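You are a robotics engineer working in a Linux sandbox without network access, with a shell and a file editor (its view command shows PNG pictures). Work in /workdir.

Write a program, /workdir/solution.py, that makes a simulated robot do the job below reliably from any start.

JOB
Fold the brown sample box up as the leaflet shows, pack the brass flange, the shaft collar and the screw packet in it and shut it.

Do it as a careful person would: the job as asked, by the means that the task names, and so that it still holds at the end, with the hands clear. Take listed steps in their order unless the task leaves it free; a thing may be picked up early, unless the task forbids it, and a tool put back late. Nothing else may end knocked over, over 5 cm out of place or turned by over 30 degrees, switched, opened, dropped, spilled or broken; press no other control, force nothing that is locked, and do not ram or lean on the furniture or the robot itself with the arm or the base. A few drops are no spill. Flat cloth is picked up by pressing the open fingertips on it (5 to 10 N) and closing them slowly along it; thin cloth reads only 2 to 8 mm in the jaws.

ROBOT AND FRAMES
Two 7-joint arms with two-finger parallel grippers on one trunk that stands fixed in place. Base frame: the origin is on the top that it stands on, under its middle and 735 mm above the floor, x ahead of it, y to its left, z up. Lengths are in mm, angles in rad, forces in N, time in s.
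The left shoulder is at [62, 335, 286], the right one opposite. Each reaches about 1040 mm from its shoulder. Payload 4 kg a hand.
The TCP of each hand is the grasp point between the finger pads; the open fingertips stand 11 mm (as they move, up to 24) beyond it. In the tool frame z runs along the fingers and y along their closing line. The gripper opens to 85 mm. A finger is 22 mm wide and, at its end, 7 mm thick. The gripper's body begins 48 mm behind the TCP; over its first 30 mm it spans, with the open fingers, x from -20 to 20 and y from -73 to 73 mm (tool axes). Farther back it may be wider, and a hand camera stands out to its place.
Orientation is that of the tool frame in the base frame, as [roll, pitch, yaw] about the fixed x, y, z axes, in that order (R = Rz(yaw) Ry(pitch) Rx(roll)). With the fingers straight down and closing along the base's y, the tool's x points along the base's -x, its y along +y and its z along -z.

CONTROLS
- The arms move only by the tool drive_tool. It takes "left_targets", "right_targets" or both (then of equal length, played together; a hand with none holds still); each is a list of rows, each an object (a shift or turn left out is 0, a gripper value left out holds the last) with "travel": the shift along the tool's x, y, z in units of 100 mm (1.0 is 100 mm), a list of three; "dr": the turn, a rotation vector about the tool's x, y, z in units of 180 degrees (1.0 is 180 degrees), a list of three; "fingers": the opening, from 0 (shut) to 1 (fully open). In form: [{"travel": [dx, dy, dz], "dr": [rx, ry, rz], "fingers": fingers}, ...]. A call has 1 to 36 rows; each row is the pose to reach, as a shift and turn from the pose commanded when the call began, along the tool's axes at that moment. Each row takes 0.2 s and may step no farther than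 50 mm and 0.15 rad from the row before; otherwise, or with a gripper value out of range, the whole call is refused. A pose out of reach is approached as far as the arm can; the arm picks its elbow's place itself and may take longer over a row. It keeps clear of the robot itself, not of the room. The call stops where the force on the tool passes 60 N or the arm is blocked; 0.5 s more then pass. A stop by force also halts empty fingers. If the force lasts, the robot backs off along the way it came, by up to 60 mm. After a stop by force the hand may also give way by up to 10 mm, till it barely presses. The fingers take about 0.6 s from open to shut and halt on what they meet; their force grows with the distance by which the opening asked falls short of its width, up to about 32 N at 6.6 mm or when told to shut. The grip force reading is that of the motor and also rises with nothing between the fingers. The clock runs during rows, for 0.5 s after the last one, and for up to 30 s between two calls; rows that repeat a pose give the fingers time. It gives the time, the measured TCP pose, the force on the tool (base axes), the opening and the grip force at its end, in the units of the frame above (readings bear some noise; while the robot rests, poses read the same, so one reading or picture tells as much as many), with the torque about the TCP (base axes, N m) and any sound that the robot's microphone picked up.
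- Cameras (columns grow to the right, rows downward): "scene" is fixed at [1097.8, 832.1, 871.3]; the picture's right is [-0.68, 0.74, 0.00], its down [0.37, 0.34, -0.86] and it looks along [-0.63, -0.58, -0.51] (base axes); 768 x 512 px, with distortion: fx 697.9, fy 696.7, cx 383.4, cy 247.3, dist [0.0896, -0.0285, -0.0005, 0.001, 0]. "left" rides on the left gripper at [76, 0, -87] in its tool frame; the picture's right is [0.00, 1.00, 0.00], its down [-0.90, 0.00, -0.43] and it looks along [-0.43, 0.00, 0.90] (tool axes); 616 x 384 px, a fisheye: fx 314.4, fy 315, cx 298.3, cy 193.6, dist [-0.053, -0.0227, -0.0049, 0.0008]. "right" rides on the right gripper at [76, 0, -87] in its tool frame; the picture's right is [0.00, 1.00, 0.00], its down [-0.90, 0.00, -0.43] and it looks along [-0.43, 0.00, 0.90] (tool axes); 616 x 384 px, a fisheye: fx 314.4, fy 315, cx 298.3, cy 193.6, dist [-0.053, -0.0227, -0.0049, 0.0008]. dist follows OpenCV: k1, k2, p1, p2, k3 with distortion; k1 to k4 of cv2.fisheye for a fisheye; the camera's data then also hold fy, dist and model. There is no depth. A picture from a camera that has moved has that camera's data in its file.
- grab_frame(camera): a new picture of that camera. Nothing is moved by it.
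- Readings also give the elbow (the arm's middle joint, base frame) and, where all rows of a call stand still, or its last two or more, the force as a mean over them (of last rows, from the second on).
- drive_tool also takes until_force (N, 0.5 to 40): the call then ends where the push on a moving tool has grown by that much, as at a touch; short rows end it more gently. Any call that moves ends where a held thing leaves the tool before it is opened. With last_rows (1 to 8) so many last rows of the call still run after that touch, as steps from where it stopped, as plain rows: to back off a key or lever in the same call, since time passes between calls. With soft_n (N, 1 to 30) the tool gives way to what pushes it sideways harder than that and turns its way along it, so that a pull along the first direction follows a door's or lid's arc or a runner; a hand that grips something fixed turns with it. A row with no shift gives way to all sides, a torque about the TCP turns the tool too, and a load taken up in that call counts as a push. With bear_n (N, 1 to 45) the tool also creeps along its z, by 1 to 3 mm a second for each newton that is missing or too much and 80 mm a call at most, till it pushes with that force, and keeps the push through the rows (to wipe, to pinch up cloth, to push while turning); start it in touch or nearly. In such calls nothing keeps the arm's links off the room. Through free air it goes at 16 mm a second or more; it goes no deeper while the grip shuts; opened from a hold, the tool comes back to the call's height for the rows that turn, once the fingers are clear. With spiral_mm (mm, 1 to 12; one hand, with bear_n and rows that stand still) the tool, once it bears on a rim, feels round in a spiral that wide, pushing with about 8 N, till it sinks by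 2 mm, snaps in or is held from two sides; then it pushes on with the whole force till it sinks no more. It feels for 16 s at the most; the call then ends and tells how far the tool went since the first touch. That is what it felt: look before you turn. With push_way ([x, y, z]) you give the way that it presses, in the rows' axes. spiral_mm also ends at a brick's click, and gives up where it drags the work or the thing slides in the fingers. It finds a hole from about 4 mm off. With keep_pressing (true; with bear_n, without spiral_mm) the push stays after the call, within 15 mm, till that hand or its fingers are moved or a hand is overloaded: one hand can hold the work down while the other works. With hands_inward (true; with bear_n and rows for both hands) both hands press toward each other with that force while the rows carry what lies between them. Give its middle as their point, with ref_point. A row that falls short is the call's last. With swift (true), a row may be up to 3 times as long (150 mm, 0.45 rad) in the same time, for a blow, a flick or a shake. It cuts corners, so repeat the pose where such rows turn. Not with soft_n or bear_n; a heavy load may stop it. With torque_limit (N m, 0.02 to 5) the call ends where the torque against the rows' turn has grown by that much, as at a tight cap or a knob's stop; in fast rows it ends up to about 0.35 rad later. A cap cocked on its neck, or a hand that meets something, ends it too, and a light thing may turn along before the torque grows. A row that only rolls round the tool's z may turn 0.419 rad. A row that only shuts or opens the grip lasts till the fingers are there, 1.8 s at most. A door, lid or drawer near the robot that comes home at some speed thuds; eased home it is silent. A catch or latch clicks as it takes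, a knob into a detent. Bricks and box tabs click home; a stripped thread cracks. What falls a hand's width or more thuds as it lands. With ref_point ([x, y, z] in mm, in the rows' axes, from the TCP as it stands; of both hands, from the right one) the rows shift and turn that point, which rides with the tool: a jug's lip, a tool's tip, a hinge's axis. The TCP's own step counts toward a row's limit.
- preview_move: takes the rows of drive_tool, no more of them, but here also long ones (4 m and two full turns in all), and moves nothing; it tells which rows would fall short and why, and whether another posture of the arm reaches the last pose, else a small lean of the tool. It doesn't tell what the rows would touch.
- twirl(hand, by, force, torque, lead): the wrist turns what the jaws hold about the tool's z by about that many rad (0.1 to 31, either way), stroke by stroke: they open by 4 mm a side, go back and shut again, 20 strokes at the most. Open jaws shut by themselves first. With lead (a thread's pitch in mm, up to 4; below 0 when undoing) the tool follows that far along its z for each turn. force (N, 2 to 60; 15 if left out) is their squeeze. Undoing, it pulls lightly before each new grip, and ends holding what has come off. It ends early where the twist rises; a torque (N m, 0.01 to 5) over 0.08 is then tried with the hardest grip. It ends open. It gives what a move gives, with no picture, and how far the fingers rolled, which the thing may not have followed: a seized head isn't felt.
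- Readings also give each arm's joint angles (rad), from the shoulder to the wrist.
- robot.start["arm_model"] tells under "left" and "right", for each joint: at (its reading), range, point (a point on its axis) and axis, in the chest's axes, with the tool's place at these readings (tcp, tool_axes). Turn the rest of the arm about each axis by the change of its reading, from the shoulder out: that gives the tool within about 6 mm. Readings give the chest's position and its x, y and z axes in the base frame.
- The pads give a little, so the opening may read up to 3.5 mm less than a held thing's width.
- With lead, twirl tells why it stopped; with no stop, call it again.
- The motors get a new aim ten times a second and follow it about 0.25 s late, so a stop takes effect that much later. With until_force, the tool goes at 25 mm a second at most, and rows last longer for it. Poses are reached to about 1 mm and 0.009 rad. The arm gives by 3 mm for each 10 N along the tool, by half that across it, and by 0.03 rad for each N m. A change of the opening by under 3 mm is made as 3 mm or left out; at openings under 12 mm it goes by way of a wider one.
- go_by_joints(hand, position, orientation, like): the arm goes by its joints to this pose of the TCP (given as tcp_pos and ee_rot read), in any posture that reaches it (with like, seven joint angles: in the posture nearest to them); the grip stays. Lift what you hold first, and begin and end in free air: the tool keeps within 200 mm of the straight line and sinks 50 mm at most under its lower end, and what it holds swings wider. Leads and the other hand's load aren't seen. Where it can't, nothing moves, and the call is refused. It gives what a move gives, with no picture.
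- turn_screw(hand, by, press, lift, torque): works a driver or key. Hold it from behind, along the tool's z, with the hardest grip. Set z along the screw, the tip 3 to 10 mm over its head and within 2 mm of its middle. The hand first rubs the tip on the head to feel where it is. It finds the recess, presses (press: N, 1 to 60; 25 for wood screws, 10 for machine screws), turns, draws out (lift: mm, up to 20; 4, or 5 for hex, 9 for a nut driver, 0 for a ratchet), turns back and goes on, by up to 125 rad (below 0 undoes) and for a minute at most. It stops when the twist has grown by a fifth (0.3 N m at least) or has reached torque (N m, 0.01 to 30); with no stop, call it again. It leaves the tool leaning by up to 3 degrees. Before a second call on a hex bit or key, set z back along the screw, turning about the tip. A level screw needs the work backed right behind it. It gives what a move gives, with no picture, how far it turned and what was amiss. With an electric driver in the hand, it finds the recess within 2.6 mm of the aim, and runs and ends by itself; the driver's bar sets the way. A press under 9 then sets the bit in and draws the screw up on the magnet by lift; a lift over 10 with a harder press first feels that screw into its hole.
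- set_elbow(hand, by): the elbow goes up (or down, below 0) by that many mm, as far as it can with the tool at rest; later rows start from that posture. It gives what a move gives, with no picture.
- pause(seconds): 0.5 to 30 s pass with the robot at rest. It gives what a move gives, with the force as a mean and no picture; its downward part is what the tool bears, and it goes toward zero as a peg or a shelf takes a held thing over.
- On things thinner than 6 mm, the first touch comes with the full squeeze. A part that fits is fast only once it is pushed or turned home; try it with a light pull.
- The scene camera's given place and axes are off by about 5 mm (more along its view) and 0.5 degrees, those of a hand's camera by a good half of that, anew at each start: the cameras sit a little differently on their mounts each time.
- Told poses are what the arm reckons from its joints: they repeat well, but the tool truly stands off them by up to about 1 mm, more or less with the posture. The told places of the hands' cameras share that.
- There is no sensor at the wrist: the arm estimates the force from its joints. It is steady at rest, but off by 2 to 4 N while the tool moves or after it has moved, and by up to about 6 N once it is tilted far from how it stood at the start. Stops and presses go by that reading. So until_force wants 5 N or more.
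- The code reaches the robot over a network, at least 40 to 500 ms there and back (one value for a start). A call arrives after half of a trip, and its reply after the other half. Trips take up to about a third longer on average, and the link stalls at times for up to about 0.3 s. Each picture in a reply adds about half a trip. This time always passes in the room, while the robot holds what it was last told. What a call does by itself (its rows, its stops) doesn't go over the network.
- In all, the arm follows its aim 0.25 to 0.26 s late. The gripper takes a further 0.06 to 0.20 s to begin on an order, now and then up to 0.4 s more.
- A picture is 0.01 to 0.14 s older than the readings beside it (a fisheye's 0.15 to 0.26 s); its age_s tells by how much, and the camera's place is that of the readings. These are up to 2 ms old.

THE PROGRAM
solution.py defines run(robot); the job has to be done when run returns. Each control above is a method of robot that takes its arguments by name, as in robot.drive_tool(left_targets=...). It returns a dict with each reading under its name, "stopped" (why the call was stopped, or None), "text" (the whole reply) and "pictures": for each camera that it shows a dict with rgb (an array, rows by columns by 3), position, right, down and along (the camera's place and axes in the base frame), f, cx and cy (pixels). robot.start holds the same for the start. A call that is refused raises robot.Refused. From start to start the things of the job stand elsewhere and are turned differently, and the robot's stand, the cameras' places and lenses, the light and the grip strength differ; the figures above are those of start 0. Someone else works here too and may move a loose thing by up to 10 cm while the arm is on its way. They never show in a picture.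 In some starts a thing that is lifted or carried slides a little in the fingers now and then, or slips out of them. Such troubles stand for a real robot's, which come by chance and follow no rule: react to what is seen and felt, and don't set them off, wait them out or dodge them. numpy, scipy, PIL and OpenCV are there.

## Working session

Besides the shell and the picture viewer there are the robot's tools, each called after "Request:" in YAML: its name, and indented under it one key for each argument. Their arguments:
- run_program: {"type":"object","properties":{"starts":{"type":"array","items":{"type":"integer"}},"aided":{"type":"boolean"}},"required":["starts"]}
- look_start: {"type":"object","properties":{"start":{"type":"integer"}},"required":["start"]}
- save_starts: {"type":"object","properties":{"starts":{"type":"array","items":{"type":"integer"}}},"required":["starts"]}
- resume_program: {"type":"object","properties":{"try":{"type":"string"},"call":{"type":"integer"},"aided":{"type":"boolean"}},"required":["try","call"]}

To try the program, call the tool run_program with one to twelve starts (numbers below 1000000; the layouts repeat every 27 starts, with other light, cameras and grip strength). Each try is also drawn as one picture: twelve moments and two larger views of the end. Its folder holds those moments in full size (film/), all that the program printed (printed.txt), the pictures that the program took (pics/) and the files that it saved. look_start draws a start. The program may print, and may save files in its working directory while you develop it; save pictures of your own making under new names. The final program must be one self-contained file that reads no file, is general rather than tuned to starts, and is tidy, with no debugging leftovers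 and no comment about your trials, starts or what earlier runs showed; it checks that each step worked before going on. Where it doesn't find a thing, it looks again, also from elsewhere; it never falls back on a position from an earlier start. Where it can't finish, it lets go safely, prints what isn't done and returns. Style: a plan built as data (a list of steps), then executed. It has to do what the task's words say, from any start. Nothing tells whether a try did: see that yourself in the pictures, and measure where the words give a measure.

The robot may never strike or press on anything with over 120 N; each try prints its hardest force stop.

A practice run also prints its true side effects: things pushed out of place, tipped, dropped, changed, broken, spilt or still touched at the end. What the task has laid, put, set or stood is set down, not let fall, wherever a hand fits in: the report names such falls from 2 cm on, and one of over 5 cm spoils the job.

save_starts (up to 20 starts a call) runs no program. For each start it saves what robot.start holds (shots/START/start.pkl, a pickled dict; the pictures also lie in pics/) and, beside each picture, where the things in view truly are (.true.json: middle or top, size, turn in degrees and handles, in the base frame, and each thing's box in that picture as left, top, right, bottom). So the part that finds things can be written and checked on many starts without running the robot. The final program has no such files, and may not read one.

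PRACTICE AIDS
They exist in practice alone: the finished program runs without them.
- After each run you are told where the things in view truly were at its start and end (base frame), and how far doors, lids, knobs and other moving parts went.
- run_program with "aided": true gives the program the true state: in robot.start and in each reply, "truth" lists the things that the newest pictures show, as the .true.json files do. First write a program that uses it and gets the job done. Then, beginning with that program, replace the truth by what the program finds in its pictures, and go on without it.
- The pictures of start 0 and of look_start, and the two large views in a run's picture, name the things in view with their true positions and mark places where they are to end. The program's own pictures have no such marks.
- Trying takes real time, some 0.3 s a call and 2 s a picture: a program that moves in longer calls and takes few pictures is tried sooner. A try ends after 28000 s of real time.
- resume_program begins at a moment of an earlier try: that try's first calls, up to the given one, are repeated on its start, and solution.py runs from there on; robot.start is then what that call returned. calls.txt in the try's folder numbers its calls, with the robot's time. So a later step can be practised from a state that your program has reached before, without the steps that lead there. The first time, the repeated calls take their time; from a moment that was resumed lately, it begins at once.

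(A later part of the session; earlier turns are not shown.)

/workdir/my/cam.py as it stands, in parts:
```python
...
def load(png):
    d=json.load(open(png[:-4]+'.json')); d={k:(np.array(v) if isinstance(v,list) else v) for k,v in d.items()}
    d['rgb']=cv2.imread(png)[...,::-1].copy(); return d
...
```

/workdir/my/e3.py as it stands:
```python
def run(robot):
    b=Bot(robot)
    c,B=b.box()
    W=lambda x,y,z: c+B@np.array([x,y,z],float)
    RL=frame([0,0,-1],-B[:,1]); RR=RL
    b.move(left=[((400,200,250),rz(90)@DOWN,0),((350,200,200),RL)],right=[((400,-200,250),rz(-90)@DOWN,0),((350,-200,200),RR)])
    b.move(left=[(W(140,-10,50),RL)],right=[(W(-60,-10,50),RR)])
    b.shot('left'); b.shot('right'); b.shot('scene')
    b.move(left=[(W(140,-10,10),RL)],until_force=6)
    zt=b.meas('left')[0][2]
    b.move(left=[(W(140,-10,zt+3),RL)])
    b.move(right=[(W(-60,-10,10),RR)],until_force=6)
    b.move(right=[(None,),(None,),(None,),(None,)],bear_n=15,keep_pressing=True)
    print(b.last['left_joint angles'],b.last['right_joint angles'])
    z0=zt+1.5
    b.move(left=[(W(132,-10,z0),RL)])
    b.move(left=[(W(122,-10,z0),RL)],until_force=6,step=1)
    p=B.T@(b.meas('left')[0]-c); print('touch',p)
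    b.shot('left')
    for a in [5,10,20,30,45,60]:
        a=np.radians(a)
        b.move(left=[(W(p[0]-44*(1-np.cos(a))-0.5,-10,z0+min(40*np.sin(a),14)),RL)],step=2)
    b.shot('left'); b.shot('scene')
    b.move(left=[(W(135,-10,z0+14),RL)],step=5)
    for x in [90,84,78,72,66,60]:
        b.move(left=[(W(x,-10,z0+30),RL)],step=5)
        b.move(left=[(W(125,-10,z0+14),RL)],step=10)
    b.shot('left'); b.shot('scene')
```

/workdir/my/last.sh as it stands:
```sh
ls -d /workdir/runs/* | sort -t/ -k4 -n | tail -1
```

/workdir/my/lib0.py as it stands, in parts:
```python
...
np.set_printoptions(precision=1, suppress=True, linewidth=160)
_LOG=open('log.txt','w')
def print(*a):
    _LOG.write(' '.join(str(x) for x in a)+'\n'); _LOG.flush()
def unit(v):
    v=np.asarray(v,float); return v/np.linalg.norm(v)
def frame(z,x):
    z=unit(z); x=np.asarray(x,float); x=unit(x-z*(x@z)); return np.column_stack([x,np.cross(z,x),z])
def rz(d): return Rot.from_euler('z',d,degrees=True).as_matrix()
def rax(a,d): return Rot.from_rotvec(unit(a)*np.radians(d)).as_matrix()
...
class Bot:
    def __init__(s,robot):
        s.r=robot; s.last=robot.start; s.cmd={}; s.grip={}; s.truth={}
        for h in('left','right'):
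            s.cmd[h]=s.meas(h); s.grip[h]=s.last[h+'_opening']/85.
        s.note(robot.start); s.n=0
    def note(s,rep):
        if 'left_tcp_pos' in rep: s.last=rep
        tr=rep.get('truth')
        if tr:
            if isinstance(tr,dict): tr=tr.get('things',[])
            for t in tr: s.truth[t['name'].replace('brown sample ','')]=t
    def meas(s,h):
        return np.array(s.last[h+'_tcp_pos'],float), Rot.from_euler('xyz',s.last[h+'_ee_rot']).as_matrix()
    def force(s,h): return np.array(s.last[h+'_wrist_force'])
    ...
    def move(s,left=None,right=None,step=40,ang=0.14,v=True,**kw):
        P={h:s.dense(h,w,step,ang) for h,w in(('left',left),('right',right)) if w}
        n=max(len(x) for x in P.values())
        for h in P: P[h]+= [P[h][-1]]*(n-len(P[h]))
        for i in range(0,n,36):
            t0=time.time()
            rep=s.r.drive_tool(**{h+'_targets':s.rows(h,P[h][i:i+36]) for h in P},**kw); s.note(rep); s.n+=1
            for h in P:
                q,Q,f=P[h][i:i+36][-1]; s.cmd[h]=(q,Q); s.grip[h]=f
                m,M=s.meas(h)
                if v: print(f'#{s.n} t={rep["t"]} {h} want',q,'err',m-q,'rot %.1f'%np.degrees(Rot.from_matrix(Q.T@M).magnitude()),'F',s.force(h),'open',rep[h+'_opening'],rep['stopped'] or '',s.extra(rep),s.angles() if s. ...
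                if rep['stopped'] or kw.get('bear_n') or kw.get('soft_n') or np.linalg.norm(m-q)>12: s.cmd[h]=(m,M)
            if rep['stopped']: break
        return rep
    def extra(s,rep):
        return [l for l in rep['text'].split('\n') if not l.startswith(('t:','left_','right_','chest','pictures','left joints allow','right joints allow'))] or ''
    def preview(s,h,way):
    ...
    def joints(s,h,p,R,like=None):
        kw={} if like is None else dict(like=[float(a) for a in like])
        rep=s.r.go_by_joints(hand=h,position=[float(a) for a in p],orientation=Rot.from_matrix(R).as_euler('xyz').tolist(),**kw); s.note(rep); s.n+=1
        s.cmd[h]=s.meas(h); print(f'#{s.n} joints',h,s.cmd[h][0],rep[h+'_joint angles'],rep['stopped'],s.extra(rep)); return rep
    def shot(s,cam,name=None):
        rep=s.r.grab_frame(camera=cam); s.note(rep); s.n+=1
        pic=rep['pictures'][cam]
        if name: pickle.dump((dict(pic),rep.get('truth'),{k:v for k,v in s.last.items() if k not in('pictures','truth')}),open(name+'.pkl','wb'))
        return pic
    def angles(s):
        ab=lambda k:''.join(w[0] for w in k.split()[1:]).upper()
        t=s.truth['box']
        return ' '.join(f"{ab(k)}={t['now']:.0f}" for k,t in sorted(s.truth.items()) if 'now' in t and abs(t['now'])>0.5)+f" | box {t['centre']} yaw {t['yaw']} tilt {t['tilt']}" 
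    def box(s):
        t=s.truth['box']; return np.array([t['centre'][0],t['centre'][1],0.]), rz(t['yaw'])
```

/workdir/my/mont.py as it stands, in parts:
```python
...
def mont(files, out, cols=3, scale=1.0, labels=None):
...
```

```bash
cd /workdir; cat > my/kin.py <<'E'
def skew(a): return np.array([[0,-a[2],a[1]],[a[2],0,-a[0]],[-a[1],a[0],0.]])
class Arm:
    def __init__(s,start,h):
        m=start['arm_model'][h]; C=np.array(start['chest axes'],float).T; o=np.array(start['chest position'],float)
        s.at=np.array(m['at']); s.lim=np.array(m['range']); s.pt=np.array(m['point'])@C.T+o
        s.ax=np.array([unit(a) for a in m['axis']])@C.T; s.tcp=C@np.array(m['tcp'])+o
        u,_,v=np.linalg.svd(C@np.array(m['tool_axes']).T); s.R0=u@v
        s.K=[skew(a) for a in s.ax]; s.K2=[k@k for k in s.K]; s.h=h
    def fk(s,q):
        R=np.eye(3); t=np.zeros(3); P=np.empty((7,3)); A=np.empty((7,3))
        for i,d in enumerate(q-s.at):
            P[i]=R@s.pt[i]+t; A[i]=R@s.ax[i]
            R=R@(np.eye(3)+np.sin(d)*s.K[i]+(1-np.cos(d))*s.K2[i]); t=P[i]-R@s.pt[i]
        return R@s.tcp+t,R@s.R0,P,A
    def ik(s,p,R,q0,j3=None,it=60,wrap=True):
        q=np.array(q0,float)
        for _ in range(it):
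            c,C,P,A=s.fk(q)
            e=np.r_[(p-c)/300,cv2.Rodrigues(R@C.T)[0].ravel()]
            J=np.vstack([np.cross(A,c-P).T/300,A.T])
            if j3 is not None: J=np.vstack([J,np.eye(7)[2]]); e=np.r_[e,j3-q[2]]
            if np.abs(e).max()<3e-4: break
            d=J.T@np.linalg.solve(J@J.T+1e-4*np.eye(len(e)),e); q+=d*min(1,0.5/np.abs(d).max())
        else: return None
        return (q+np.pi)%(2*np.pi)-np.pi if wrap else q
    def seed(s,p,R):
        w=p-309*R[:,2]-s.pt[0]; return np.array([np.arctan2(w[1],w[0])*s.ax[0][2],0.3,0,1.9,0,0.9,0])
    def margin(s,q): return np.minimum(q-s.lim[:,0],s.lim[:,1]-q)
    def solve(s,p,R,j3s=(0,.3,-.3,.6,-.6,.9,-.9),need=0.25):
        best=None
        for j3 in j3s:
            q0=s.seed(p,R); c,C,P,A=s.fk(q0); q0[6]+=cv2.Rodrigues(R@C.T)[0].ravel()@A[6]
            q=s.ik(p,R,q0,j3)
            if q is None: continue
            m=s.margin(q)[[0,1,2,4,5,6]].min()
            if best is None or m>best[0]: best=(m,q)
            if m>need: break
        return None if best is None else best[1]
E
cat > my/patch.py <<'E'
s=open('my/lib0.py').read()
s=s.replace("s.note(robot.start); s.n=0","s.note(robot.start); s.n=0; s.arm={h:Arm(robot.start,h) for h in('left','right')} if 'arm_model' in robot.start else None; s.O=np.zeros(3); s.B=np.eye(3)")
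s=s.replace("""if v: print(f'#{s.n} t={rep["t"]} {h} want',q,'err',m-q,'rot %.1f'%np.degrees(Rot.from_matrix(Q.T@M).magnitude()),'F',s.force(h),'open',rep[h+'_opening'],rep['stopped'] or '',s.extra(rep),s.angles() if s.truth else '')""",
"""e=np.linalg.norm(m-q); ra=np.degrees(Rot.from_matrix(Q.T@M).magnitude())
                if v: print(f'#{s.n} {h[0]}',s.B.T@(m-s.O),('err '+str(s.B.T@(m-q))) if e>1.5 else '','rot %.1f'%ra if ra>1 else '','F',np.round(s.B.T@s.force(h)).astype(int),'o%.0f'%rep[h+'_opening'],s.extra(rep),s.angles() if s.truth else '')""")
s=s.replace("return [l for l in rep['text']","return [l.replace('hand out of reach, approached as far as the arm can','').replace(' (1 is at the shoulder)','').replace(': the force on the tool changed by as much as was asked; the commanded pose now lies on the row\\'s line, as far along as the tool got',' touch') for l in rep['text']")
s=s.replace("""f" | box {t['centre']} yaw {t['yaw']} tilt {t['tilt']}" ""","""f" |{t['centre'][0]:.0f},{t['centre'][1]:.0f},{t['centre'][2]:.0f} {t['yaw']:.0f}/{t['tilt']}" """)
s+='''    def go(s,h,p,R,**kw):
        q=s.arm[h].solve(np.array(p,float),R,**kw); print('plan',h,np.round(q,2).tolist())
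        return s.joints(h,p,R,q)
'''
open('my/lib0.py','w').write(s)
E
python3 my/patch.py
python3 - <<'E'
s=open('my/e3.py').read()
a=s.index("    b.move(left=[((400"); e=s.index("    b.move(left=[(W(140,-10,50)")
s=s[:a]+"""    b.O,b.B=c,B
    b.move(left=[(None,None,0)],right=[(None,None,0)])
    b.go('left',W(160,-10,150),RL); b.go('right',W(-100,-10,150),RR)
"""+s[e:]
s=s.replace("W(122,-10,z0)","W(125,-10,z0)").replace("    b.shot('left'); b.shot('right'); b.shot('scene')\n","    b.shot('left')\n")
open('my/e3.py','w').write(s)
E
cat my/lib0.py my/kin.py my/e3.py > solution.py
python3 - <<'E'
import pickle
exec(open('my/lib0.py').read().replace("open('log.txt','w')","__import__('sys').stdout")); exec(open('my/kin.py').read())
s=pickle.load(open('shots/20/start.pkl','rb'))
A=Arm(s,'left')
print(A.fk(np.array([0.915, 0.482, -0.054, 1.911, 0.035, 0.752, 0.583]))[:1])
print(A.fk(np.zeros(7))[0],A.fk(np.zeros(7))[2],A.fk(np.zeros(7))[3])
for h,y in(('left',130),('right',-60)):
  A=Arm(s,h)
  for yaw in range(0,360,45):
    q=A.solve(np.array([240,y,25.]),rz(yaw)@frame([0,0,-1],[1,0,0])); print(h,yaw,np.round(q,2).tolist())
E
```

```text
(array([294.4,  -3.6, 119.5]),)
[  60.   328.6 1330.5] [[  60.1  330.   157.6]
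 [  60.1  335.4  285.9]
 [  60.1  341.7  496.3]
 [  60.1  335.3  706.7]
 [  60.   329.   915.1]
 [  60.1  328.8 1021. ]
 [  60.   328.6 1188.5]] [[ 0.  0. -1.]
 [ 0.  1.  0.]
 [-0. -0.  1.]
 [ 0.  1. -0.]
 [-0.  0.  1.]
 [ 0.  1. -0.]
 [ 0.  0.  1.]]
left 0 [0.83, 0.55, 0.0, 2.44, 0.0, 0.16, -0.83]
left 45 [0.83, 0.55, 0.0, 2.44, 0.0, 0.16, -1.62]
left 90 [0.83, 0.55, 0.0, 2.44, 0.0, 0.16, -2.4]
left 135 [1.06, 0.56, 0.3, 2.44, -0.78, 0.22, -2.39]
left 180 [0.83, 0.55, 0.0, 2.43, 0.0, 0.16, 2.31]
left 225 [0.83, 0.55, 0.0, 2.43, 0.0, 0.16, 1.52]
left 270 [0.83, 0.55, 0.0, 2.43, 0.0, 0.16, 0.74]
left 315 [0.83, 0.55, 0.0, 2.44, 0.0, 0.16, -0.05]
right 0 [0.98, 0.59, 0.0, 2.26, -0.0, 0.29, -0.98]
right 45 [0.98, 0.59, 0.0, 2.26, -0.0, 0.29, -0.19]
right 90 [0.98, 0.59, 0.0, 2.26, -0.0, 0.29, 0.59]
right 135 [0.98, 0.59, 0.0, 2.26, -0.0, 0.29, 1.38]
right 180 [0.98, 0.59, 0.0, 2.26, -0.0, 0.29, 2.16]
right 225 [0.76, 0.62, -0.3, 2.25, 0.54, 0.34, 2.41]
right 270 [0.98, 0.59, 0.0, 2.26, -0.0, 0.29, -2.55]
right 315 [0.98, 0.59, 0.0, 2.26, -0.0, 0.29, -1.76]
```

Request:
run_program:
  starts: [20]
  aided: true

```text
start 20: the program ran to its end; ended at 77 s after 35 calls; force stops 0; side effects: sample box is still touched; picture: runs/007_start20/film.png
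truly, at the start (base frame, mm): brown sample box middle [234.0, -3.0, 2.0], turned 85.0 degrees; brass flange middle [256.0, -243.0, 9.0], turned 132.0 degrees; brown sample box inside top [232.0, -3.0, 3.0], turned 85.0 degrees; shaft collar middle [142.0, -176.0, 9.0], turned -160.0 degrees; screw packet middle [85.0, 182.0, 9.0], turned 123.0 degrees; brown sample box right front ear middle [329.0, 87.0, 2.0], turned to -0.0 degrees (shut 90.0, open 0.0); brown sample box inner wall middle [369.0, -16.0, 2.0], turned to -0.0 degrees (shut 90.0, open 0.0); brown sample box wall top middle [344.0, -13.0, 2.0], turned to -0.0 degrees (shut 90.0, open 0.0); brown sample box front wall middle [318.0, -11.0, 2.0], turned to -0.0 degrees (shut 90.0, open 0.0); brown sample box right side middle [243.0, 95.0, 2.0], turned to -0.0 degrees (shut 90.0, open 0.0); brown sample box left front ear middle [311.0, -110.0, 2.0], turned to -0.0 degrees (shut 90.0, open 0.0); brown sample box right back ear middle [160.0, 103.0, 2.0], turned to 0.0 degrees (shut 90.0, open 0.0); brown sample box left side middle [225.0, -102.0, 2.0], turned to -0.0 degrees (shut 90.0, open 0.0); brown sample box back wall middle [150.0, 4.0, 2.0], turned to -0.0 degrees (shut 90.0, open 0.0); brown sample box left back ear middle [142.0, -94.0, 2.0], turned to 0.0 degrees (shut 90.0, open 0.0); brown sample box right lid wing middle [77.0, 100.0, 2.0], turned to 0.0 degrees (shut 90.0, open 0.0)
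truly, at the end (base frame, mm): brown sample box middle [234.0, -3.0, 2.0], turned 85.0 degrees; brass flange middle [256.0, -243.0, 9.0], turned 132.0 degrees; brown sample box inside top [232.0, -3.0, 3.0], turned 85.0 degrees; shaft collar middle [142.0, -176.0, 9.0], turned -160.0 degrees; screw packet middle [85.0, 182.0, 9.0], turned 123.0 degrees; brown sample box right side middle [243.0, 96.0, 2.0], turned to 0.0 degrees (shut 90.0, open 0.0); brown sample box left side middle [225.0, -102.0, 2.0], turned to 0.1 degrees (shut 90.0, open 0.0); brown sample box right front ear middle [329.0, 88.0, 2.0], turned to -0.0 degrees (shut 90.0, open 0.0); brown sample box left front ear middle [312.0, -109.0, 2.0], turned to 0.0 degrees (shut 90.0, open 0.0); brown sample box front wall middle [318.0, -10.0, 2.0], turned to 0.0 degrees (shut 90.0, open 0.0); brown sample box left back ear middle [142.0, -94.0, 2.0], turned to 0.1 degrees (shut 90.0, open 0.0); brown sample box right back ear middle [160.0, 103.0, 2.0], turned to 0.0 degrees (shut 90.0, open 0.0); brown sample box back wall middle [150.0, 4.0, 2.0], turned to 0.1 degrees (shut 90.0, open 0.0); brown sample box wall top middle [344.0, -13.0, 2.0], turned to -0.0 degrees (shut 90.0, open 0.0); brown sample box inner wall middle [369.0, -15.0, 2.0], turned to -0.0 degrees (shut 90.0, open 0.0); brown sample box left lid wing middle [61.0, -76.0, 2.0], turned to 0.0 degrees (shut 90.0, open 0.0)
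truly, parts that move: brown sample box right front ear turns from 90 (shut) to 0 (open) degrees: -0 at the start, -0 to -0 on the way, -0 at the end; brown sample box inner wall turns from 90 (shut) to 0 (open) degrees: -0 at the start, -0 to -0 on the way, -0 at the end; brown sample box wall top turns from 90 (shut) to 0 (open) degrees: -0 at the start, -0 to -0 on the way, -0 at the end; brown sample box front wall turns from 90 (shut) to 0 (open) degrees: -0 at the start, -0 to -0 on the way, 0 at the end; brown sample box right side turns from 90 (shut) to 0 (open) degrees: -0 at the start, -0 to -0 on the way, 0 at the end; brown sample box left front ear turns from 90 (shut) to 0 (open) degrees: -0 at the start, -0 to -0 on the way, 0 at the end; brown sample box right back ear turns from 90 (shut) to 0 (open) degrees: 0 at the start, 0 to 0 on the way, 0 at the end; brown sample box left side turns from 90 (shut) to 0 (open) degrees: -0 at the start, -0 to 0.1 on the way, 0.1 at the end
```

```bash
cd /workdir; cat $(my/last.sh)/log.txt
```

```text
#1 l [ 111.1 -207.3  242.4]   F [0 0 0] o0   |234,-3,2 85/0
#1 r [-329.6 -211.7  265.9]   F [0 0 0] o0   |234,-3,2 85/0
plan left [0.72, 0.15, -0.0, 2.3, -0.0, 0.69, -0.63]
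#2 joints left [257.9 155.5 150.2] [0.737, 0.15, 0.019, 2.3, -0.002, 0.689, -0.63] None 
plan right [0.91, 0.2, 0.0, 2.24, -0.0, 0.71, -1.0]
#3 joints right [ 234.9 -103.7  149.7] [0.913, 0.195, 0.007, 2.241, -0.002, 0.705, -0.997] None 
#4 l [140.  -10.   49.3]   F [1 0 1] o0   |234,-3,2 85/0
#4 r [-60.1  -9.8  50.2]   F [ 1 -1  1] o0   |234,-3,2 85/0
#6 l [139.6  -9.1  24. ] err [-0.4  0.9 14. ]  F [ 1 -3  2] o0 ['stopped in row 1 (left hand) touch']  |234,-3,2 85/0
#7 l [140.3 -10.7  26.8]   F [ 1 -2  1] o0   |234,-3,2 85/0
#8 r [-59.9 -10.1  27. ] err [ 0.1 -0.1 17. ]  F [1 0 1] o0 ['stopped in row 1 (right hand) touch']  |234,-3,2 85/0
#9 r [-59.9 -10.1  26.7]   F [-2  1 16] o0   |234,-3,2 85/0
[0.782, 0.545, 0.007, 2.412, -0.009, 0.183, -0.679] [0.977, 0.581, 0.002, 2.271, -0.005, 0.291, -1.054]
#10 l [132.5 -10.5  25. ]   F [ 1 -1  2] o0   |234,-3,2 85/0
#11 l [126.  -10.   26.2]   F [2 0 5] o0   |234,-3,2 85/0
touch [126.  -10.   26.2]
#13 l [125.5 -10.2  29. ]   F [ 0 -1  2] o0   |234,-3,2 85/0
#14 l [125.5 -10.9  32.8]   F [ 0 -1  2] o0   |234,-3,2 85/0
#15 l [123.4 -10.3  39.4]   F [ 1 -1 -1] o0   |234,-3,2 85/0
#16 l [120.4 -10.3  39.1]   F [1 0 0] o0   |234,-3,2 85/0
#17 l [113.  -10.   39.7]   F [ 1 -1  0] o0   |234,-3,2 85/0
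#18 l [104.3  -9.6  39.6]   F [2 0 0] o0   |234,-3,2 85/0
#21 l [135.6 -10.   39.4]   F [ 1 -1  0] o0   |234,-3,2 85/0
#22 l [ 90.4 -10.5  55.2]   F [ 2 -3  0] o0   |234,-3,2 85/0
#23 l [125.5 -10.   39.2]   F [ 1 -2  0] o0   |234,-3,2 85/0
#24 l [ 84.1 -10.4  56. ]   F [3 0 0] o0   |234,-3,2 85/0
#25 l [125.4 -10.   39.4]   F [-1 -1  0] o0   |234,-3,2 85/0
#26 l [ 78.6 -10.6  55.3]   F [1 0 1] o0   |234,-3,2 85/0
#27 l [125.4 -10.2  39.9]   F [ 1 -1  0] o0   |234,-3,2 85/0
#28 l [ 72.1 -10.   55.4]   F [ 2 -2  0] o0   |234,-3,2 85/0
#29 l [125.2  -9.9  39.9]   F [-1  1  0] o0   |234,-3,2 85/0
#30 l [ 66.7 -10.2  55.7]   F [ 1 -1  0] o0   |234,-3,2 85/0
#31 l [125.8  -9.8  40. ]   F [0 0 0] o0   |234,-3,2 85/0
#32 l [ 60.7 -10.7  55.7]   F [-1 -2  0] o0   |234,-3,2 85/0
#33 l [125.6 -10.4  39.3]   F [ 0 -1  1] o0   |234,-3,2 85/0
```

```bash
cd /workdir; d=$(my/last.sh); ls $d/pics | grep png; python3 - <<E
import cv2,glob,sys
sys.path.insert(0,'my'); from mont import mont
f=sorted(glob.glob('$d/pics/*left.png')); s=sorted(glob.glob('$d/pics/*scene.png'))
mont([cv2.resize(cv2.imread(f[2])[150:384,150:450],None,fx=2.5,fy=2.5,interpolation=cv2.INTER_CUBIC),cv2.imread(s[1])],'my/a.png',2,1)
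E
```

```text
000_left.png
000_right.png
000_scene.png
007_left.png
016_left.png
025_left.png
026_scene.png
045_left.png
046_scene.png
```

View /workdir/my/a.png

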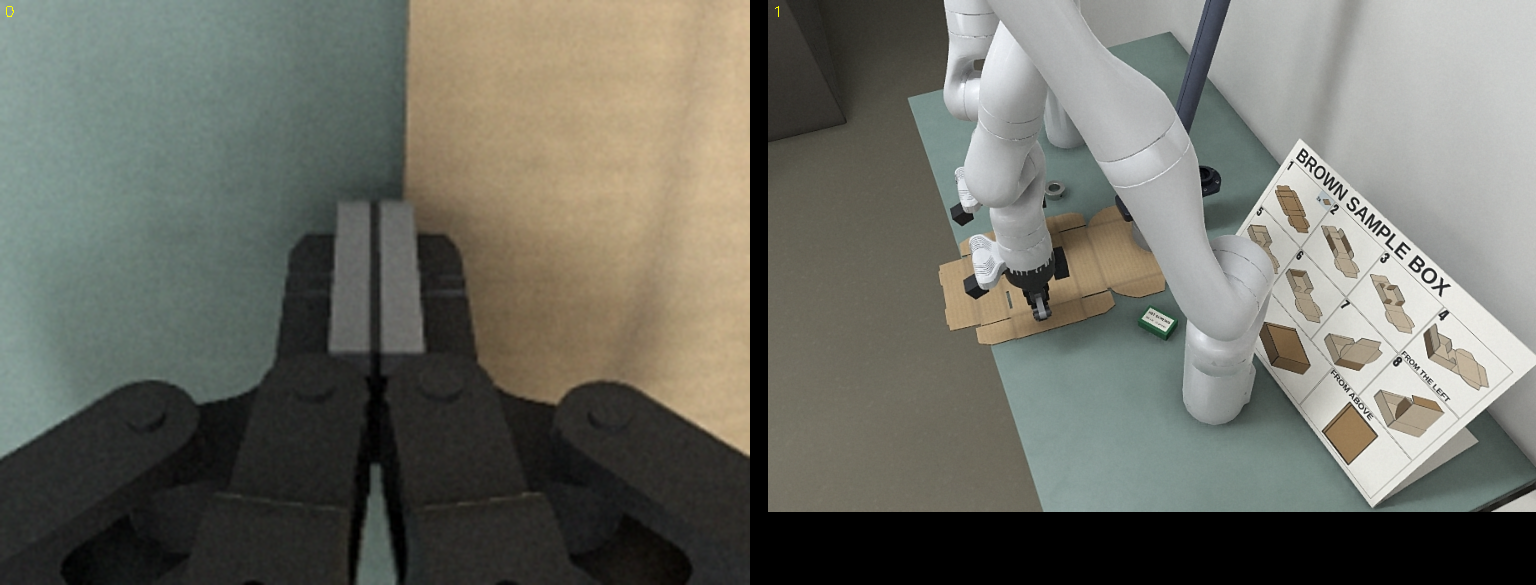

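```bash
cd /workdir; cat > my/e4.py <<'E'
def run(robot):
    b=Bot(robot)
    c,B=b.box()
    W=lambda x,y,z: c+B@np.array([x,y,z],float)
    RL=frame([0,0,-1],-B[:,1]); RR=RL
    b.O,b.B=c,B
    b.move(left=[(None,None,0)],right=[(None,None,0)],v=0)
    b.go('left',W(160,-10,150),RL); b.go('right',W(-100,-10,150),RR)
    b.move(left=[(W(140,-10,50),RL)],right=[(W(-60,-10,29),RR)],v=0)
    b.move(right=[(None,),(None,),(None,),(None,)],bear_n=15,keep_pressing=True)
    b.shot('left')
    # tilt>0: tool leans outward (top away from the card)
    for name,tilt,yaw in [('closed',0,0),('closed in15',-15,0),('closed out8',8,0),('edge',0,-90)]:
        print('==',name)
        R=rax(B[:,1],tilt)@rz(yaw)@RL
        half=7 if yaw==0 else 11
        tip=lambda x,z: W(x,-10,z)-R[:,2]*24+rax(B[:,1],tilt)@B[:,0]*half
        b.move(left=[(tip(135,25),R)],v=0)
        b.move(left=[(tip(126,5),R)],v=0)
        b.move(left=[(tip(126,-5),R)],until_force=5,step=2)
        z=(b.meas('left')[0]-tip(126,0))[2]; print('z',z)
        b.move(left=[(tip(126,z+0.5),R)],v=0)
        for x in (120.5,119.5,118.5):
            b.move(left=[(tip(x,z+0.5),R)],step=2)
        for a in [5,15,30]:
            a=np.radians(a)
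            b.move(left=[(tip(118.5-44*(1-np.cos(a)),z+0.5+44*np.sin(a)),R)],step=2)
        b.move(left=[(tip(135,25),R)])
E
cat my/lib0.py my/kin.py my/e4.py > solution.py
```

```text
(no output)
```

Request:
run_program:
  starts: [20]
  aided: true

```text
start 20: the program ran to its end; ended at 87 s after 50 calls; force stops 1, the hardest at 60 N; side effects: sample box is still touched; picture: runs/008_start20/film.png
truly, at the start (base frame, mm): brown sample box middle [234.0, -3.0, 2.0], turned 85.0 degrees; brass flange middle [256.0, -243.0, 9.0], turned 132.0 degrees; brown sample box inside top [232.0, -3.0, 3.0], turned 85.0 degrees; shaft collar middle [142.0, -176.0, 9.0], turned -160.0 degrees; screw packet middle [85.0, 182.0, 9.0], turned 123.0 degrees; brown sample box right front ear middle [329.0, 87.0, 2.0], turned to -0.0 degrees (shut 90.0, open 0.0); brown sample box inner wall middle [369.0, -16.0, 2.0], turned to -0.0 degrees (shut 90.0, open 0.0); brown sample box wall top middle [344.0, -13.0, 2.0], turned to -0.0 degrees (shut 90.0, open 0.0); brown sample box front wall middle [318.0, -11.0, 2.0], turned to -0.0 degrees (shut 90.0, open 0.0); brown sample box right side middle [243.0, 95.0, 2.0], turned to -0.0 degrees (shut 90.0, open 0.0); brown sample box left front ear middle [311.0, -110.0, 2.0], turned to -0.0 degrees (shut 90.0, open 0.0); brown sample box right back ear middle [160.0, 103.0, 2.0], turned to 0.0 degrees (shut 90.0, open 0.0); brown sample box left side middle [225.0, -102.0, 2.0], turned to -0.0 degrees (shut 90.0, open 0.0); brown sample box back wall middle [150.0, 4.0, 2.0], turned to -0.0 degrees (shut 90.0, open 0.0); brown sample box left back ear middle [142.0, -94.0, 2.0], turned to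 0.0 degrees (shut 90.0, open 0.0); brown sample box right lid wing middle [77.0, 100.0, 2.0], turned to 0.0 degrees (shut 90.0, open 0.0)
truly, at the end (base frame, mm): brown sample box middle [234.0, -4.0, 2.0], turned 85.0 degrees; brass flange middle [256.0, -243.0, 9.0], turned 132.0 degrees; brown sample box inside top [232.0, -4.0, 3.0], turned 85.0 degrees; shaft collar middle [142.0, -176.0, 9.0], turned -160.0 degrees; screw packet middle [85.0, 182.0, 9.0], turned 123.0 degrees; brown sample box left side middle [226.0, -103.0, 2.0], turned to 1.4 degrees (shut 90.0, open 0.0); brown sample box right side middle [242.0, 95.0, 2.0], turned to 0.5 degrees (shut 90.0, open 0.0); brown sample box left front ear middle [312.0, -110.0, 2.0], turned to 0.1 degrees (shut 90.0, open 0.0); brown sample box right front ear middle [328.0, 88.0, 2.0], turned to -0.0 degrees (shut 90.0, open 0.0); brown sample box front wall middle [318.0, -11.0, 2.0], turned to 0.2 degrees (shut 90.0, open 0.0); brown sample box left back ear middle [142.0, -96.0, 2.0], turned to 0.1 degrees (shut 90.0, open 0.0); brown sample box right back ear middle [158.0, 101.0, 2.0], turned to 0.3 degrees (shut 90.0, open 0.0); brown sample box back wall middle [150.0, 3.0, 2.0], turned to 0.8 degrees (shut 90.0, open 0.0); brown sample box wall top middle [343.0, -13.0, 2.0], turned to -0.0 degrees (shut 90.0, open 0.0); brown sample box inner wall middle [369.0, -15.0, 2.0], turned to -0.0 degrees (shut 90.0, open 0.0); brown sample box left lid wing middle [61.0, -79.0, 2.0], turned to 0.2 degrees (shut 90.0, open 0.0)
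truly, parts that move: brown sample box right front ear turns from 90 (shut) to 0 (open) degrees: -0 at the start, -0 to 0.1 on the way, -0 at the end; brown sample box inner wall turns from 90 (shut) to 0 (open) degrees: -0 at the start, -0 to -0 on the way, -0 at the end; brown sample box wall top turns from 90 (shut) to 0 (open) degrees: -0 at the start, -0 to -0 on the way, -0 at the end; brown sample box front wall turns from 90 (shut) to 0 (open) degrees: -0 at the start, -0 to 0.3 on the way, 0.2 at the end; brown sample box right side turns from 90 (shut) to 0 (open) degrees: -0 at the start, -0 to 14.4 on the way, 0.5 at the end; brown sample box left front ear turns from 90 (shut) to 0 (open) degrees: -0 at the start, -0 to 0.1 on the way, 0.1 at the end; brown sample box right back ear turns from 90 (shut) to 0 (open) degrees: 0 at the start, 0 to 0.3 on the way, 0.3 at the end; brown sample box left side turns from 90 (shut) to 0 (open) degrees: -0 at the start, -0 to 3 on the way, 1.4 at the end
```

```bash
cd /workdir; cat $(my/last.sh)/log.txt
```

```text
plan left [0.72, 0.15, -0.0, 2.3, -0.0, 0.69, -0.63]
#2 joints left [257.9 155.5 150.2] [0.737, 0.15, 0.019, 2.3, -0.002, 0.689, -0.63] None 
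plan right [0.91, 0.2, 0.0, 2.24, -0.0, 0.71, -1.0]
#3 joints right [ 234.9 -103.7  149.7] [0.913, 0.195, 0.007, 2.241, -0.002, 0.705, -0.997] None 
#5 r [-60.2  -9.6  26.5] err [-0.2  0.4 -2.5]  F [-4  2 15] o0   |234,-3,2 85/0
== closed
#9 l [132.6 -10.   24. ] err [-0.4  0.   5. ]  F [ 1 -1  0] o0 ['stopped in row 4 (left hand) touch']  |234,-3,2 85/0
z 0.0
#11 l [127.8  -9.7  24.3]   F [ 2 -2  0] o0   |234,-3,2 85/0
#12 l [127.5  -9.7  24.3]   F [ 4 -1  1] o0   |234,-3,2 85/0
#13 l [127.4  -9.7  24.3] err [ 1.9  0.3 -0.2]  F [ 4 -1  1] o0   |234,-3,2 85/0
#14 l [127.   -9.7  27.6] err [ 1.7  0.3 -0.7]  F [ 4 -2 -1] o0  RS=4 |234,-3,2 85/0
#15 l [123.6  -9.9  36.2]   F [2 0 1] o0  LS=1 |234,-3,2 85/0
#16 l [119.9 -10.   46.2]   F [1 0 0] o0  LS=1 |234,-3,2 85/0
#17 l [142.2  -9.4  49.1]   F [ 0 -1  1] o0  LS=1 |234,-3,2 85/0
== closed in15
#20 l [126.4  -9.8  24.3] err [-0.1  0.2  4.3]  F [1 0 2] o0 ['stopped in row 5 (left hand) touch'] LS=1 |234,-3,2 85/0
z -0.6939531466552822
#22 l [122.  -10.   24.5]   F [ 3 -1  2] o0  LS=1 |234,-3,2 85/0
#23 l [121.6 -10.   24.5] err [ 1.6 -0.  -0.3]  F [ 6 -1  2] o0  LS=1 |234,-3,2 85/0
#24 l [121.6 -10.   24.5] err [ 2.6 -0.  -0.3]  F [ 6 -1  3] o0  LS=1 |234,-3,2 85/0
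#25 l [121.2 -10.1  27.3] err [ 2.4 -0.1 -1.3]  F [ 5 -1  0] o0  LS=1 RS=4 |234,-3,2 85/0
#26 l [120.4  -9.6  34.9] err [ 2.8  0.4 -1.3]  F [ 6 -2 -1] o0  LS=1 RS=10 |234,-3,3 85/1
#27 l [117.7  -9.1  44.9] err [ 4.6  0.9 -1.9]  F [10  1  0] o0  BW=1 LS=3 RS=14 |234,-4,5 85/3
#28 l [134.9 -10.2  49.8]   F [-1  0  1] o0  LS=1 |234,-4,2 85/0
== closed out8
#31 l [136.  -10.2  24.2] err [-0.3 -0.2  6.4]  F [ 1 -1  0] o0 ['stopped in row 4 (left hand) touch'] LS=1 |234,-4,2 85/0
z 1.4077780569227691
#33 l [131.5  -9.6  24.6]   F [ 2 -2  0] o0  LS=1 |234,-4,2 85/0
#34 l [130.5  -9.6  24.5]   F [ 2 -2  0] o0  LS=1 |234,-4,2 85/0
#35 l [129.5  -9.9  25. ]   F [ 3 -1  1] o0  LS=1 |234,-4,2 85/0
#36 l [129.2  -9.9  28.9]   F [ 0  0 -1] o0  LS=1 |234,-4,2 85/0
#37 l [128.1  -9.7  36.4]   F [ 1 -3 -1] o0  LS=1 |234,-4,2 85/0
#38 l [123.3  -9.7  47.4]   F [ 0 -1  0] o0  LS=1 |234,-4,2 85/0
#39 l [145.5  -9.4  48.1]   F [ 0 -1  0] o0  LS=1 |234,-4,2 85/0
== edge
#42 l [137.3  -9.3  24. ] err [0.3 0.7 5. ]  F [ 0 -1  2] o0 ['stopped in row 5 (left hand) touch'] LS=1 |234,-3,2 85/0
z 0.0
#44 l [132.4 -10.4  24. ]   F [ 3 -1  2] o0  LS=1 |234,-3,2 85/0
#45 l [132.3 -10.2  24. ] err [ 1.8 -0.2 -0.5]  F [ 4 -3  1] o0  LS=1 |234,-3,2 85/0
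#46 l [132.2 -10.1  24. ] err [ 2.7 -0.1 -0.5]  F [ 6 -2  2] o0  LS=1 |234,-3,2 85/0
#47 l [132.2  -9.8  27.1] err [ 2.8  0.2 -1.2]  F [ 6 -2  0] o0  LS=1 RS=4 |234,-4,2 85/0
#48 l [131.4 -10.3  34.8] err [ 3.4 -0.3 -1.1]  F [7 0 0] o0  LS=1 RS=9 |234,-4,3 85/1
#49 l [129.3  -9.7  45.7] err [ 5.7  0.3 -0.8]  F [10  0  0] o0  BW=1 LS=3 RS=14 |234,-4,5 85/3
#50 l [128.4 -10.4  47. ] err [-17.6  -0.4  -2. ]  F [ 0 -2  1] o0 ['stops so far: 1, the hardest at 60 N', 'stopped in row 1 (right hand): the force on the tool passed its limit at 60 N (the readings are from after the stop); the commanded pose is now the measured one'] BW=1 LS=1 |234,-4,2 85/0
```

```bash
cd /workdir; cat > my/e5.py <<'E'
def run(robot):
    b=Bot(robot)
    c,B=b.box()
    W=lambda x,y,z: c+B@np.array([x,y,z],float)
    RL=frame([0,0,-1],B[:,0]); RR=rax(B[:,1],-22)@frame([0,0,-1],-B[:,0])
    b.O,b.B=c,B
    b.move(left=[(None,None,0)],right=[(None,None,0)],v=0)
    b.go('left',W(160,-10,150),RL); b.go('right',W(-100,-10,150),RR)
    hold=lambda x,z: W(x,-10,z)-RR@np.array([11,0,24.])
    tip=lambda x,z: W(x+11,-10,z+24)
    b.move(left=[(tip(135,25),RL)],right=[(hold(0,6),RR)])
    b.move(right=[(None,),(None,),(None,),(None,)],bear_n=20,keep_pressing=True)
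    b.shot('scene')
    b.move(left=[(tip(126,0.3),RL)],v=0)
    arc=lambda a,r,z=0: tip(76.5+r*np.cos(np.radians(a))-z*np.sin(np.radians(a)),1.5+r*np.sin(np.radians(a))+z*np.cos(np.radians(a)))
    b.move(left=[(tip(117.5,0.3),RL)],step=2)
    for a in [10,20,30,40,50]:
        b.move(left=[(arc(a-5,41,-1.2),RL),(arc(a,41,-1.2),RL)],step=2)
    b.move(left=[(arc(50,60),RL)],step=4)
    b.move(left=[(tip(130,30),RL),(tip(130,1),RL)])
    b.shot('left')
    for a in (30,45,60,75,90,100,110,120,135):
        if a<=90: way=[(tip(126,12),RL),(arc(min(a,25),35,-1.5),RL),(arc(a,35,-1.5),RL)]
        else: way=[(tip(126,12),RL),(arc(25,35,-1.5),RL),(arc(90,35,-1.5),RL),(arc(100,40,-1.5),RL),(arc(a,40,-1.5),RL)]
        b.move(left=way,step=8)
        b.move(left=way[::-1],step=8)
    robot.pause(seconds=20); b.shot('scene'); print(b.angles())
E
cat my/lib0.py my/kin.py my/e5.py > solution.py
```

```text
(no output)
```

Request:
run_program:
  starts: [20]
  aided: true

```text
start 20: the program ran to its end; ended at 115 s after 36 calls; force stops 0; side effects: sample box is still touched; picture: runs/009_start20/film.png
truly, at the start (base frame, mm): brown sample box middle [234.0, -3.0, 2.0], turned 85.0 degrees; brass flange middle [256.0, -243.0, 9.0], turned 132.0 degrees; brown sample box inside top [232.0, -3.0, 3.0], turned 85.0 degrees; shaft collar middle [142.0, -176.0, 9.0], turned -160.0 degrees; screw packet middle [85.0, 182.0, 9.0], turned 123.0 degrees; brown sample box right front ear middle [329.0, 87.0, 2.0], turned to -0.0 degrees (shut 90.0, open 0.0); brown sample box inner wall middle [369.0, -16.0, 2.0], turned to -0.0 degrees (shut 90.0, open 0.0); brown sample box wall top middle [344.0, -13.0, 2.0], turned to -0.0 degrees (shut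 90.0, open 0.0); brown sample box front wall middle [318.0, -11.0, 2.0], turned to -0.0 degrees (shut 90.0, open 0.0); brown sample box right side middle [243.0, 95.0, 2.0], turned to -0.0 degrees (shut 90.0, open 0.0); brown sample box left front ear middle [311.0, -110.0, 2.0], turned to -0.0 degrees (shut 90.0, open 0.0); brown sample box right back ear middle [160.0, 103.0, 2.0], turned to 0.0 degrees (shut 90.0, open 0.0); brown sample box left side middle [225.0, -102.0, 2.0], turned to -0.0 degrees (shut 90.0, open 0.0); brown sample box back wall middle [150.0, 4.0, 2.0], turned to -0.0 degrees (shut 90.0, open 0.0); brown sample box left back ear middle [142.0, -94.0, 2.0], turned to 0.0 degrees (shut 90.0, open 0.0); brown sample box right lid wing middle [77.0, 100.0, 2.0], turned to 0.0 degrees (shut 90.0, open 0.0)
truly, at the end (base frame, mm): brown sample box middle [234.0, -1.0, 2.0], turned 85.0 degrees; brown sample box inside top [232.0, -1.0, 3.0], turned 85.0 degrees; shaft collar middle [142.0, -176.0, 9.0], turned -160.0 degrees; screw packet middle [85.0, 182.0, 9.0], turned 123.0 degrees; brown sample box right side middle [243.0, 98.0, 2.0], turned to 0.0 degrees (shut 90.0, open 0.0); brown sample box front wall middle [318.0, -8.0, 2.0], turned to 0.0 degrees (shut 90.0, open 0.0); brown sample box right front ear middle [329.0, 90.0, 2.0], turned to 0.0 degrees (shut 90.0, open 0.0); brown sample box back wall middle [150.0, 6.0, 2.0], turned to 0.1 degrees (shut 90.0, open 0.0); brown sample box wall top middle [344.0, -11.0, 2.0], turned to -0.0 degrees (shut 90.0, open 0.0); brown sample box left side middle [225.0, -100.0, 2.0], turned to 0.2 degrees (shut 90.0, open 0.0); brown sample box right back ear middle [159.0, 105.0, 2.0],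 turned to 0.1 degrees (shut 90.0, open 0.0); brown sample box inner wall middle [369.0, -13.0, 2.0], turned to -0.0 degrees (shut 90.0, open 0.0); brown sample box left front ear middle [312.0, -107.0, 2.0], turned to -0.0 degrees (shut 90.0, open 0.0); brown sample box left back ear middle [142.0, -92.0, 2.0], turned to 0.1 degrees (shut 90.0, open 0.0); brown sample box lid middle [71.0, 13.0, 2.0], turned to -0.0 degrees (shut 90.0, open 0.0); brown sample box right lid wing middle [76.0, 102.0, 2.0], turned to -0.0 degrees (shut 90.0, open 0.0)
truly, parts that move: brown sample box right front ear turns from 90 (shut) to 0 (open) degrees: -0 at the start, -0 to -0 on the way, 0 at the end; brown sample box inner wall turns from 90 (shut) to 0 (open) degrees: -0 at the start, -0 to -0 on the way, -0 at the end; brown sample box wall top turns from 90 (shut) to 0 (open) degrees: -0 at the start, -0 to -0 on the way, -0 at the end; brown sample box front wall turns from 90 (shut) to 0 (open) degrees: -0 at the start, -0 to -0 on the way, 0 at the end; brown sample box right side turns from 90 (shut) to 0 (open) degrees: -0 at the start, -0 to 13.7 on the way, 0 at the end; brown sample box left front ear turns from 90 (shut) to 0 (open) degrees: -0 at the start, -0 to -0 on the way, -0 at the end; brown sample box right back ear turns from 90 (shut) to 0 (open) degrees: 0 at the start, 0 to 0.1 on the way, 0.1 at the end; brown sample box left side turns from 90 (shut) to 0 (open) degrees: -0 at the start, -0 to 0.2 on the way, 0.2 at the end
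```

```bash
cd /workdir; cat $(my/last.sh)/log.txt
```

```text
plan left [0.72, 0.15, -0.0, 2.3, -0.0, 0.69, -2.2]
#2 joints left [258.3 155.1 150.4] [0.771, 0.148, 0.058, 2.3, -0.01, 0.689, -2.19] None 
plan right [0.59, 0.08, 0.0, 2.51, -0.8, 0.42, -1.52]
#3 joints right [ 234.9 -103.5  150.5] [0.637, 0.079, 0.059, 2.513, -0.817, 0.428, -1.506] None 
#4 l [146.4  -9.   48.8]   F [ 0 -3  0] o0   |234,-3,2 85/0
#4 r [  1.8 -10.5  31.5]   F [-2 -2  1] o0   |234,-3,2 85/0
#5 r [  2.1 -10.6  28.8] err [ 0.9 -0.6 -3.6]  F [-7  0 17] o0   |234,-3,2 85/0
#8 l [132.7  -9.3  24. ] err [ 4.2  0.7 -0.3]  F [ 9 -5  1] o0   |234,-3,2 85/0
#9 l [132.2  -8.8  29.9] err [ 4.1  1.2 -1.5]  F [ 8 -4 -1] o0  RS=7 |234,-3,2 85/0
#10 l [131.   -7.7  36.9] err [ 4.5  2.3 -1.5]  F [ 8 -2  0] o0  RS=14 |234,-3,2 85/0
#11 l [123.7  -9.6  45. ]   F [0 0 1] o0   |234,-3,2 85/0
#12 l [120.4  -9.4  50.4]   F [ 1 -1 -1] o0   |234,-3,2 85/0
#13 l [115.2 -10.   56.1]   F [1 0 0] o0   |234,-3,2 85/0
#14 l [127.   -9.5  71.7]   F [ 1 -1  0] o0   |234,-3,2 85/0
#15 l [141.4  -9.1  24.2]   F [ 2 -1  0] o0   |234,-3,2 85/0
#17 l [118.8  -9.4  41.7]   F [ 1 -1  0] o0   |234,-2,2 85/0
#18 l [137.7  -8.8  35.5]   F [ 1 -1  0] o0   |234,-2,2 85/0
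#19 l [113.3  -9.5  48.8]   F [ 0 -2 -1] o0   |234,-2,2 85/0
#20 l [137.7  -8.8  35.5]   F [ 1 -2 -1] o0   |234,-2,2 85/0
#21 l [107.   -9.1  54.5]   F [2 0 0] o0   |234,-2,2 85/0
#22 l [137.4  -9.5  35.3]   F [ 1 -2  2] o0   |234,-2,2 85/0
#23 l [98.  -9.5 58.3]   F [ 1 -1  0] o0   |234,-2,2 85/0
#24 l [137.5  -9.   35.7]   F [ 0 -1  0] o0   |234,-2,2 85/0
#25 l [89.5 -9.2 60.5]   F [2 0 0] o0   |234,-2,2 85/0
#26 l [137.5  -8.7  35.4] err [ 0.5  1.3 -0.6]  F [ 0 -3  0] o0   |234,-2,2 85/0
#27 l [82.8 -9.  64.6]   F [ 0 -1  1] o0   |234,-2,2 85/0
#28 l [137.3  -9.4  35.9]   F [ 1 -1  1] o0   |234,-2,2 85/0
#29 l [75.6 -9.2 63.7]   F [ 1 -2  2] o0   |234,-2,2 85/0
#30 l [137.7  -8.4  35.7] err [ 0.7  1.6 -0.3]  F [ 1 -1  1] o0   |234,-2,2 85/0
#31 l [69.  -9.  60.5]   F [ 1 -1  1] o0   |234,-1,2 85/0
#32 l [137.7  -8.5  35.6] err [ 0.7  1.5 -0.4]  F [0 0 1] o0   |234,-1,2 85/0
#33 l [63.1 -9.1 56.7] err [2.9 0.9 1.9] rot 1.5 F [ 9 -1  6] o0   |234,-1,2 85/0
#34 l [137.3  -8.9  35.7]   F [ 1 -2  1] o0   |234,-1,2 85/0
 |234,-1,2 85/0
```

```bash
cd /workdir; cat > my/e6.py <<'E'
def run(robot):
    b=Bot(robot)
    c,B=b.box()
    W=lambda x,y,z: c+B@np.array([x,y,z],float)
    RL=frame([0,0,-1],B[:,0]); RR=rax(B[:,1],-22)@frame([0,0,-1],-B[:,0])
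    b.O,b.B=c,B
    b.move(left=[(None,None,0)],right=[(None,None,0)],v=0)
    b.go('left',W(160,-10,150),RL); b.go('right',W(-100,-10,150),RR)
    hold=lambda x,z: W(x,-10,z)-RR@np.array([11,0,24.])
    def tip(x,z,R=RL,pt=(-11,0,24.)): return (W(x,-10,z)-R@np.array(pt),R)
    def arc(a,r,z=0,R=RL): a=np.radians(a); return tip(76.5+r*np.cos(a)-z*np.sin(a),1.5+r*np.sin(a)+z*np.cos(a),R)
    b.move(left=[tip(135,25)],right=[(hold(0,6),RR)],v=0)
    b.move(right=[(None,),(None,),(None,),(None,)],bear_n=30,keep_pressing=True)
    b.shot('scene')
    def rep(tag):
        a=b.truth['box right side']['now']; p,R=b.meas('left'); t=B.T@(p+R@np.array([-11,0,24.])-c)-[76.5,0,1.5]; r=np.radians(a)
        print(tag,'RS',a,'r %.1f n %.1f'%(t[0]*np.cos(r)+t[2]*np.sin(r),-t[0]*np.sin(r)+t[2]*np.cos(r)),'F',B.T@b.force('left'),b.angles(),b.extra(b.last)); return a
    ok=False
    for name,r,roll,angs in [('strong',38,0,[5,10,15,20,25,30,40,50]),('roll',39,1,[5,10,15,20,25,30,40,50]),('fast',38,0,[50])]:
        print('==',name)
        b.move(left=[tip(135,25),tip(127,-0.7)],v=0)
        b.move(left=[tip(76.5+r,-0.7)],step=3,v=0); rep('pre')
        a0=0
        for a in angs:
            way=[]
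            for t in np.arange(a0+5,a+1,5):
                R=rax(B[:,1],roll*min(max(t-5,0),20))@rax(B[:,0],roll*min(max(t-5,0)*3,25))@RL
                way.append(arc(t,r,-2,R))
            b.move(left=way,step=5,v=0); got=rep(a); a0=a
            if got<a-15: break
        else: ok=True
        b.move(left=[arc(a,60)],step=6,v=0); rep('off')
        if ok: break
    if not ok: return
    for a in (45,60,75,90,100,110,120,135):
        way=[tip(126,40),tip(126,8),arc(25,35,-1.5),arc(min(a,90),35,-1.5)]
        if a>90: way+=[arc(100,40,-1.5),arc(a,40,-1.5)]
        b.move(left=way,step=8,v=0); rep(a)
        b.move(left=way[::-1],step=8,v=0); rep('back')
    robot.pause(seconds=20); b.shot('scene'); print(b.angles())
E
cat my/lib0.py my/kin.py my/e6.py > solution.py
```

```text
(no output)
```

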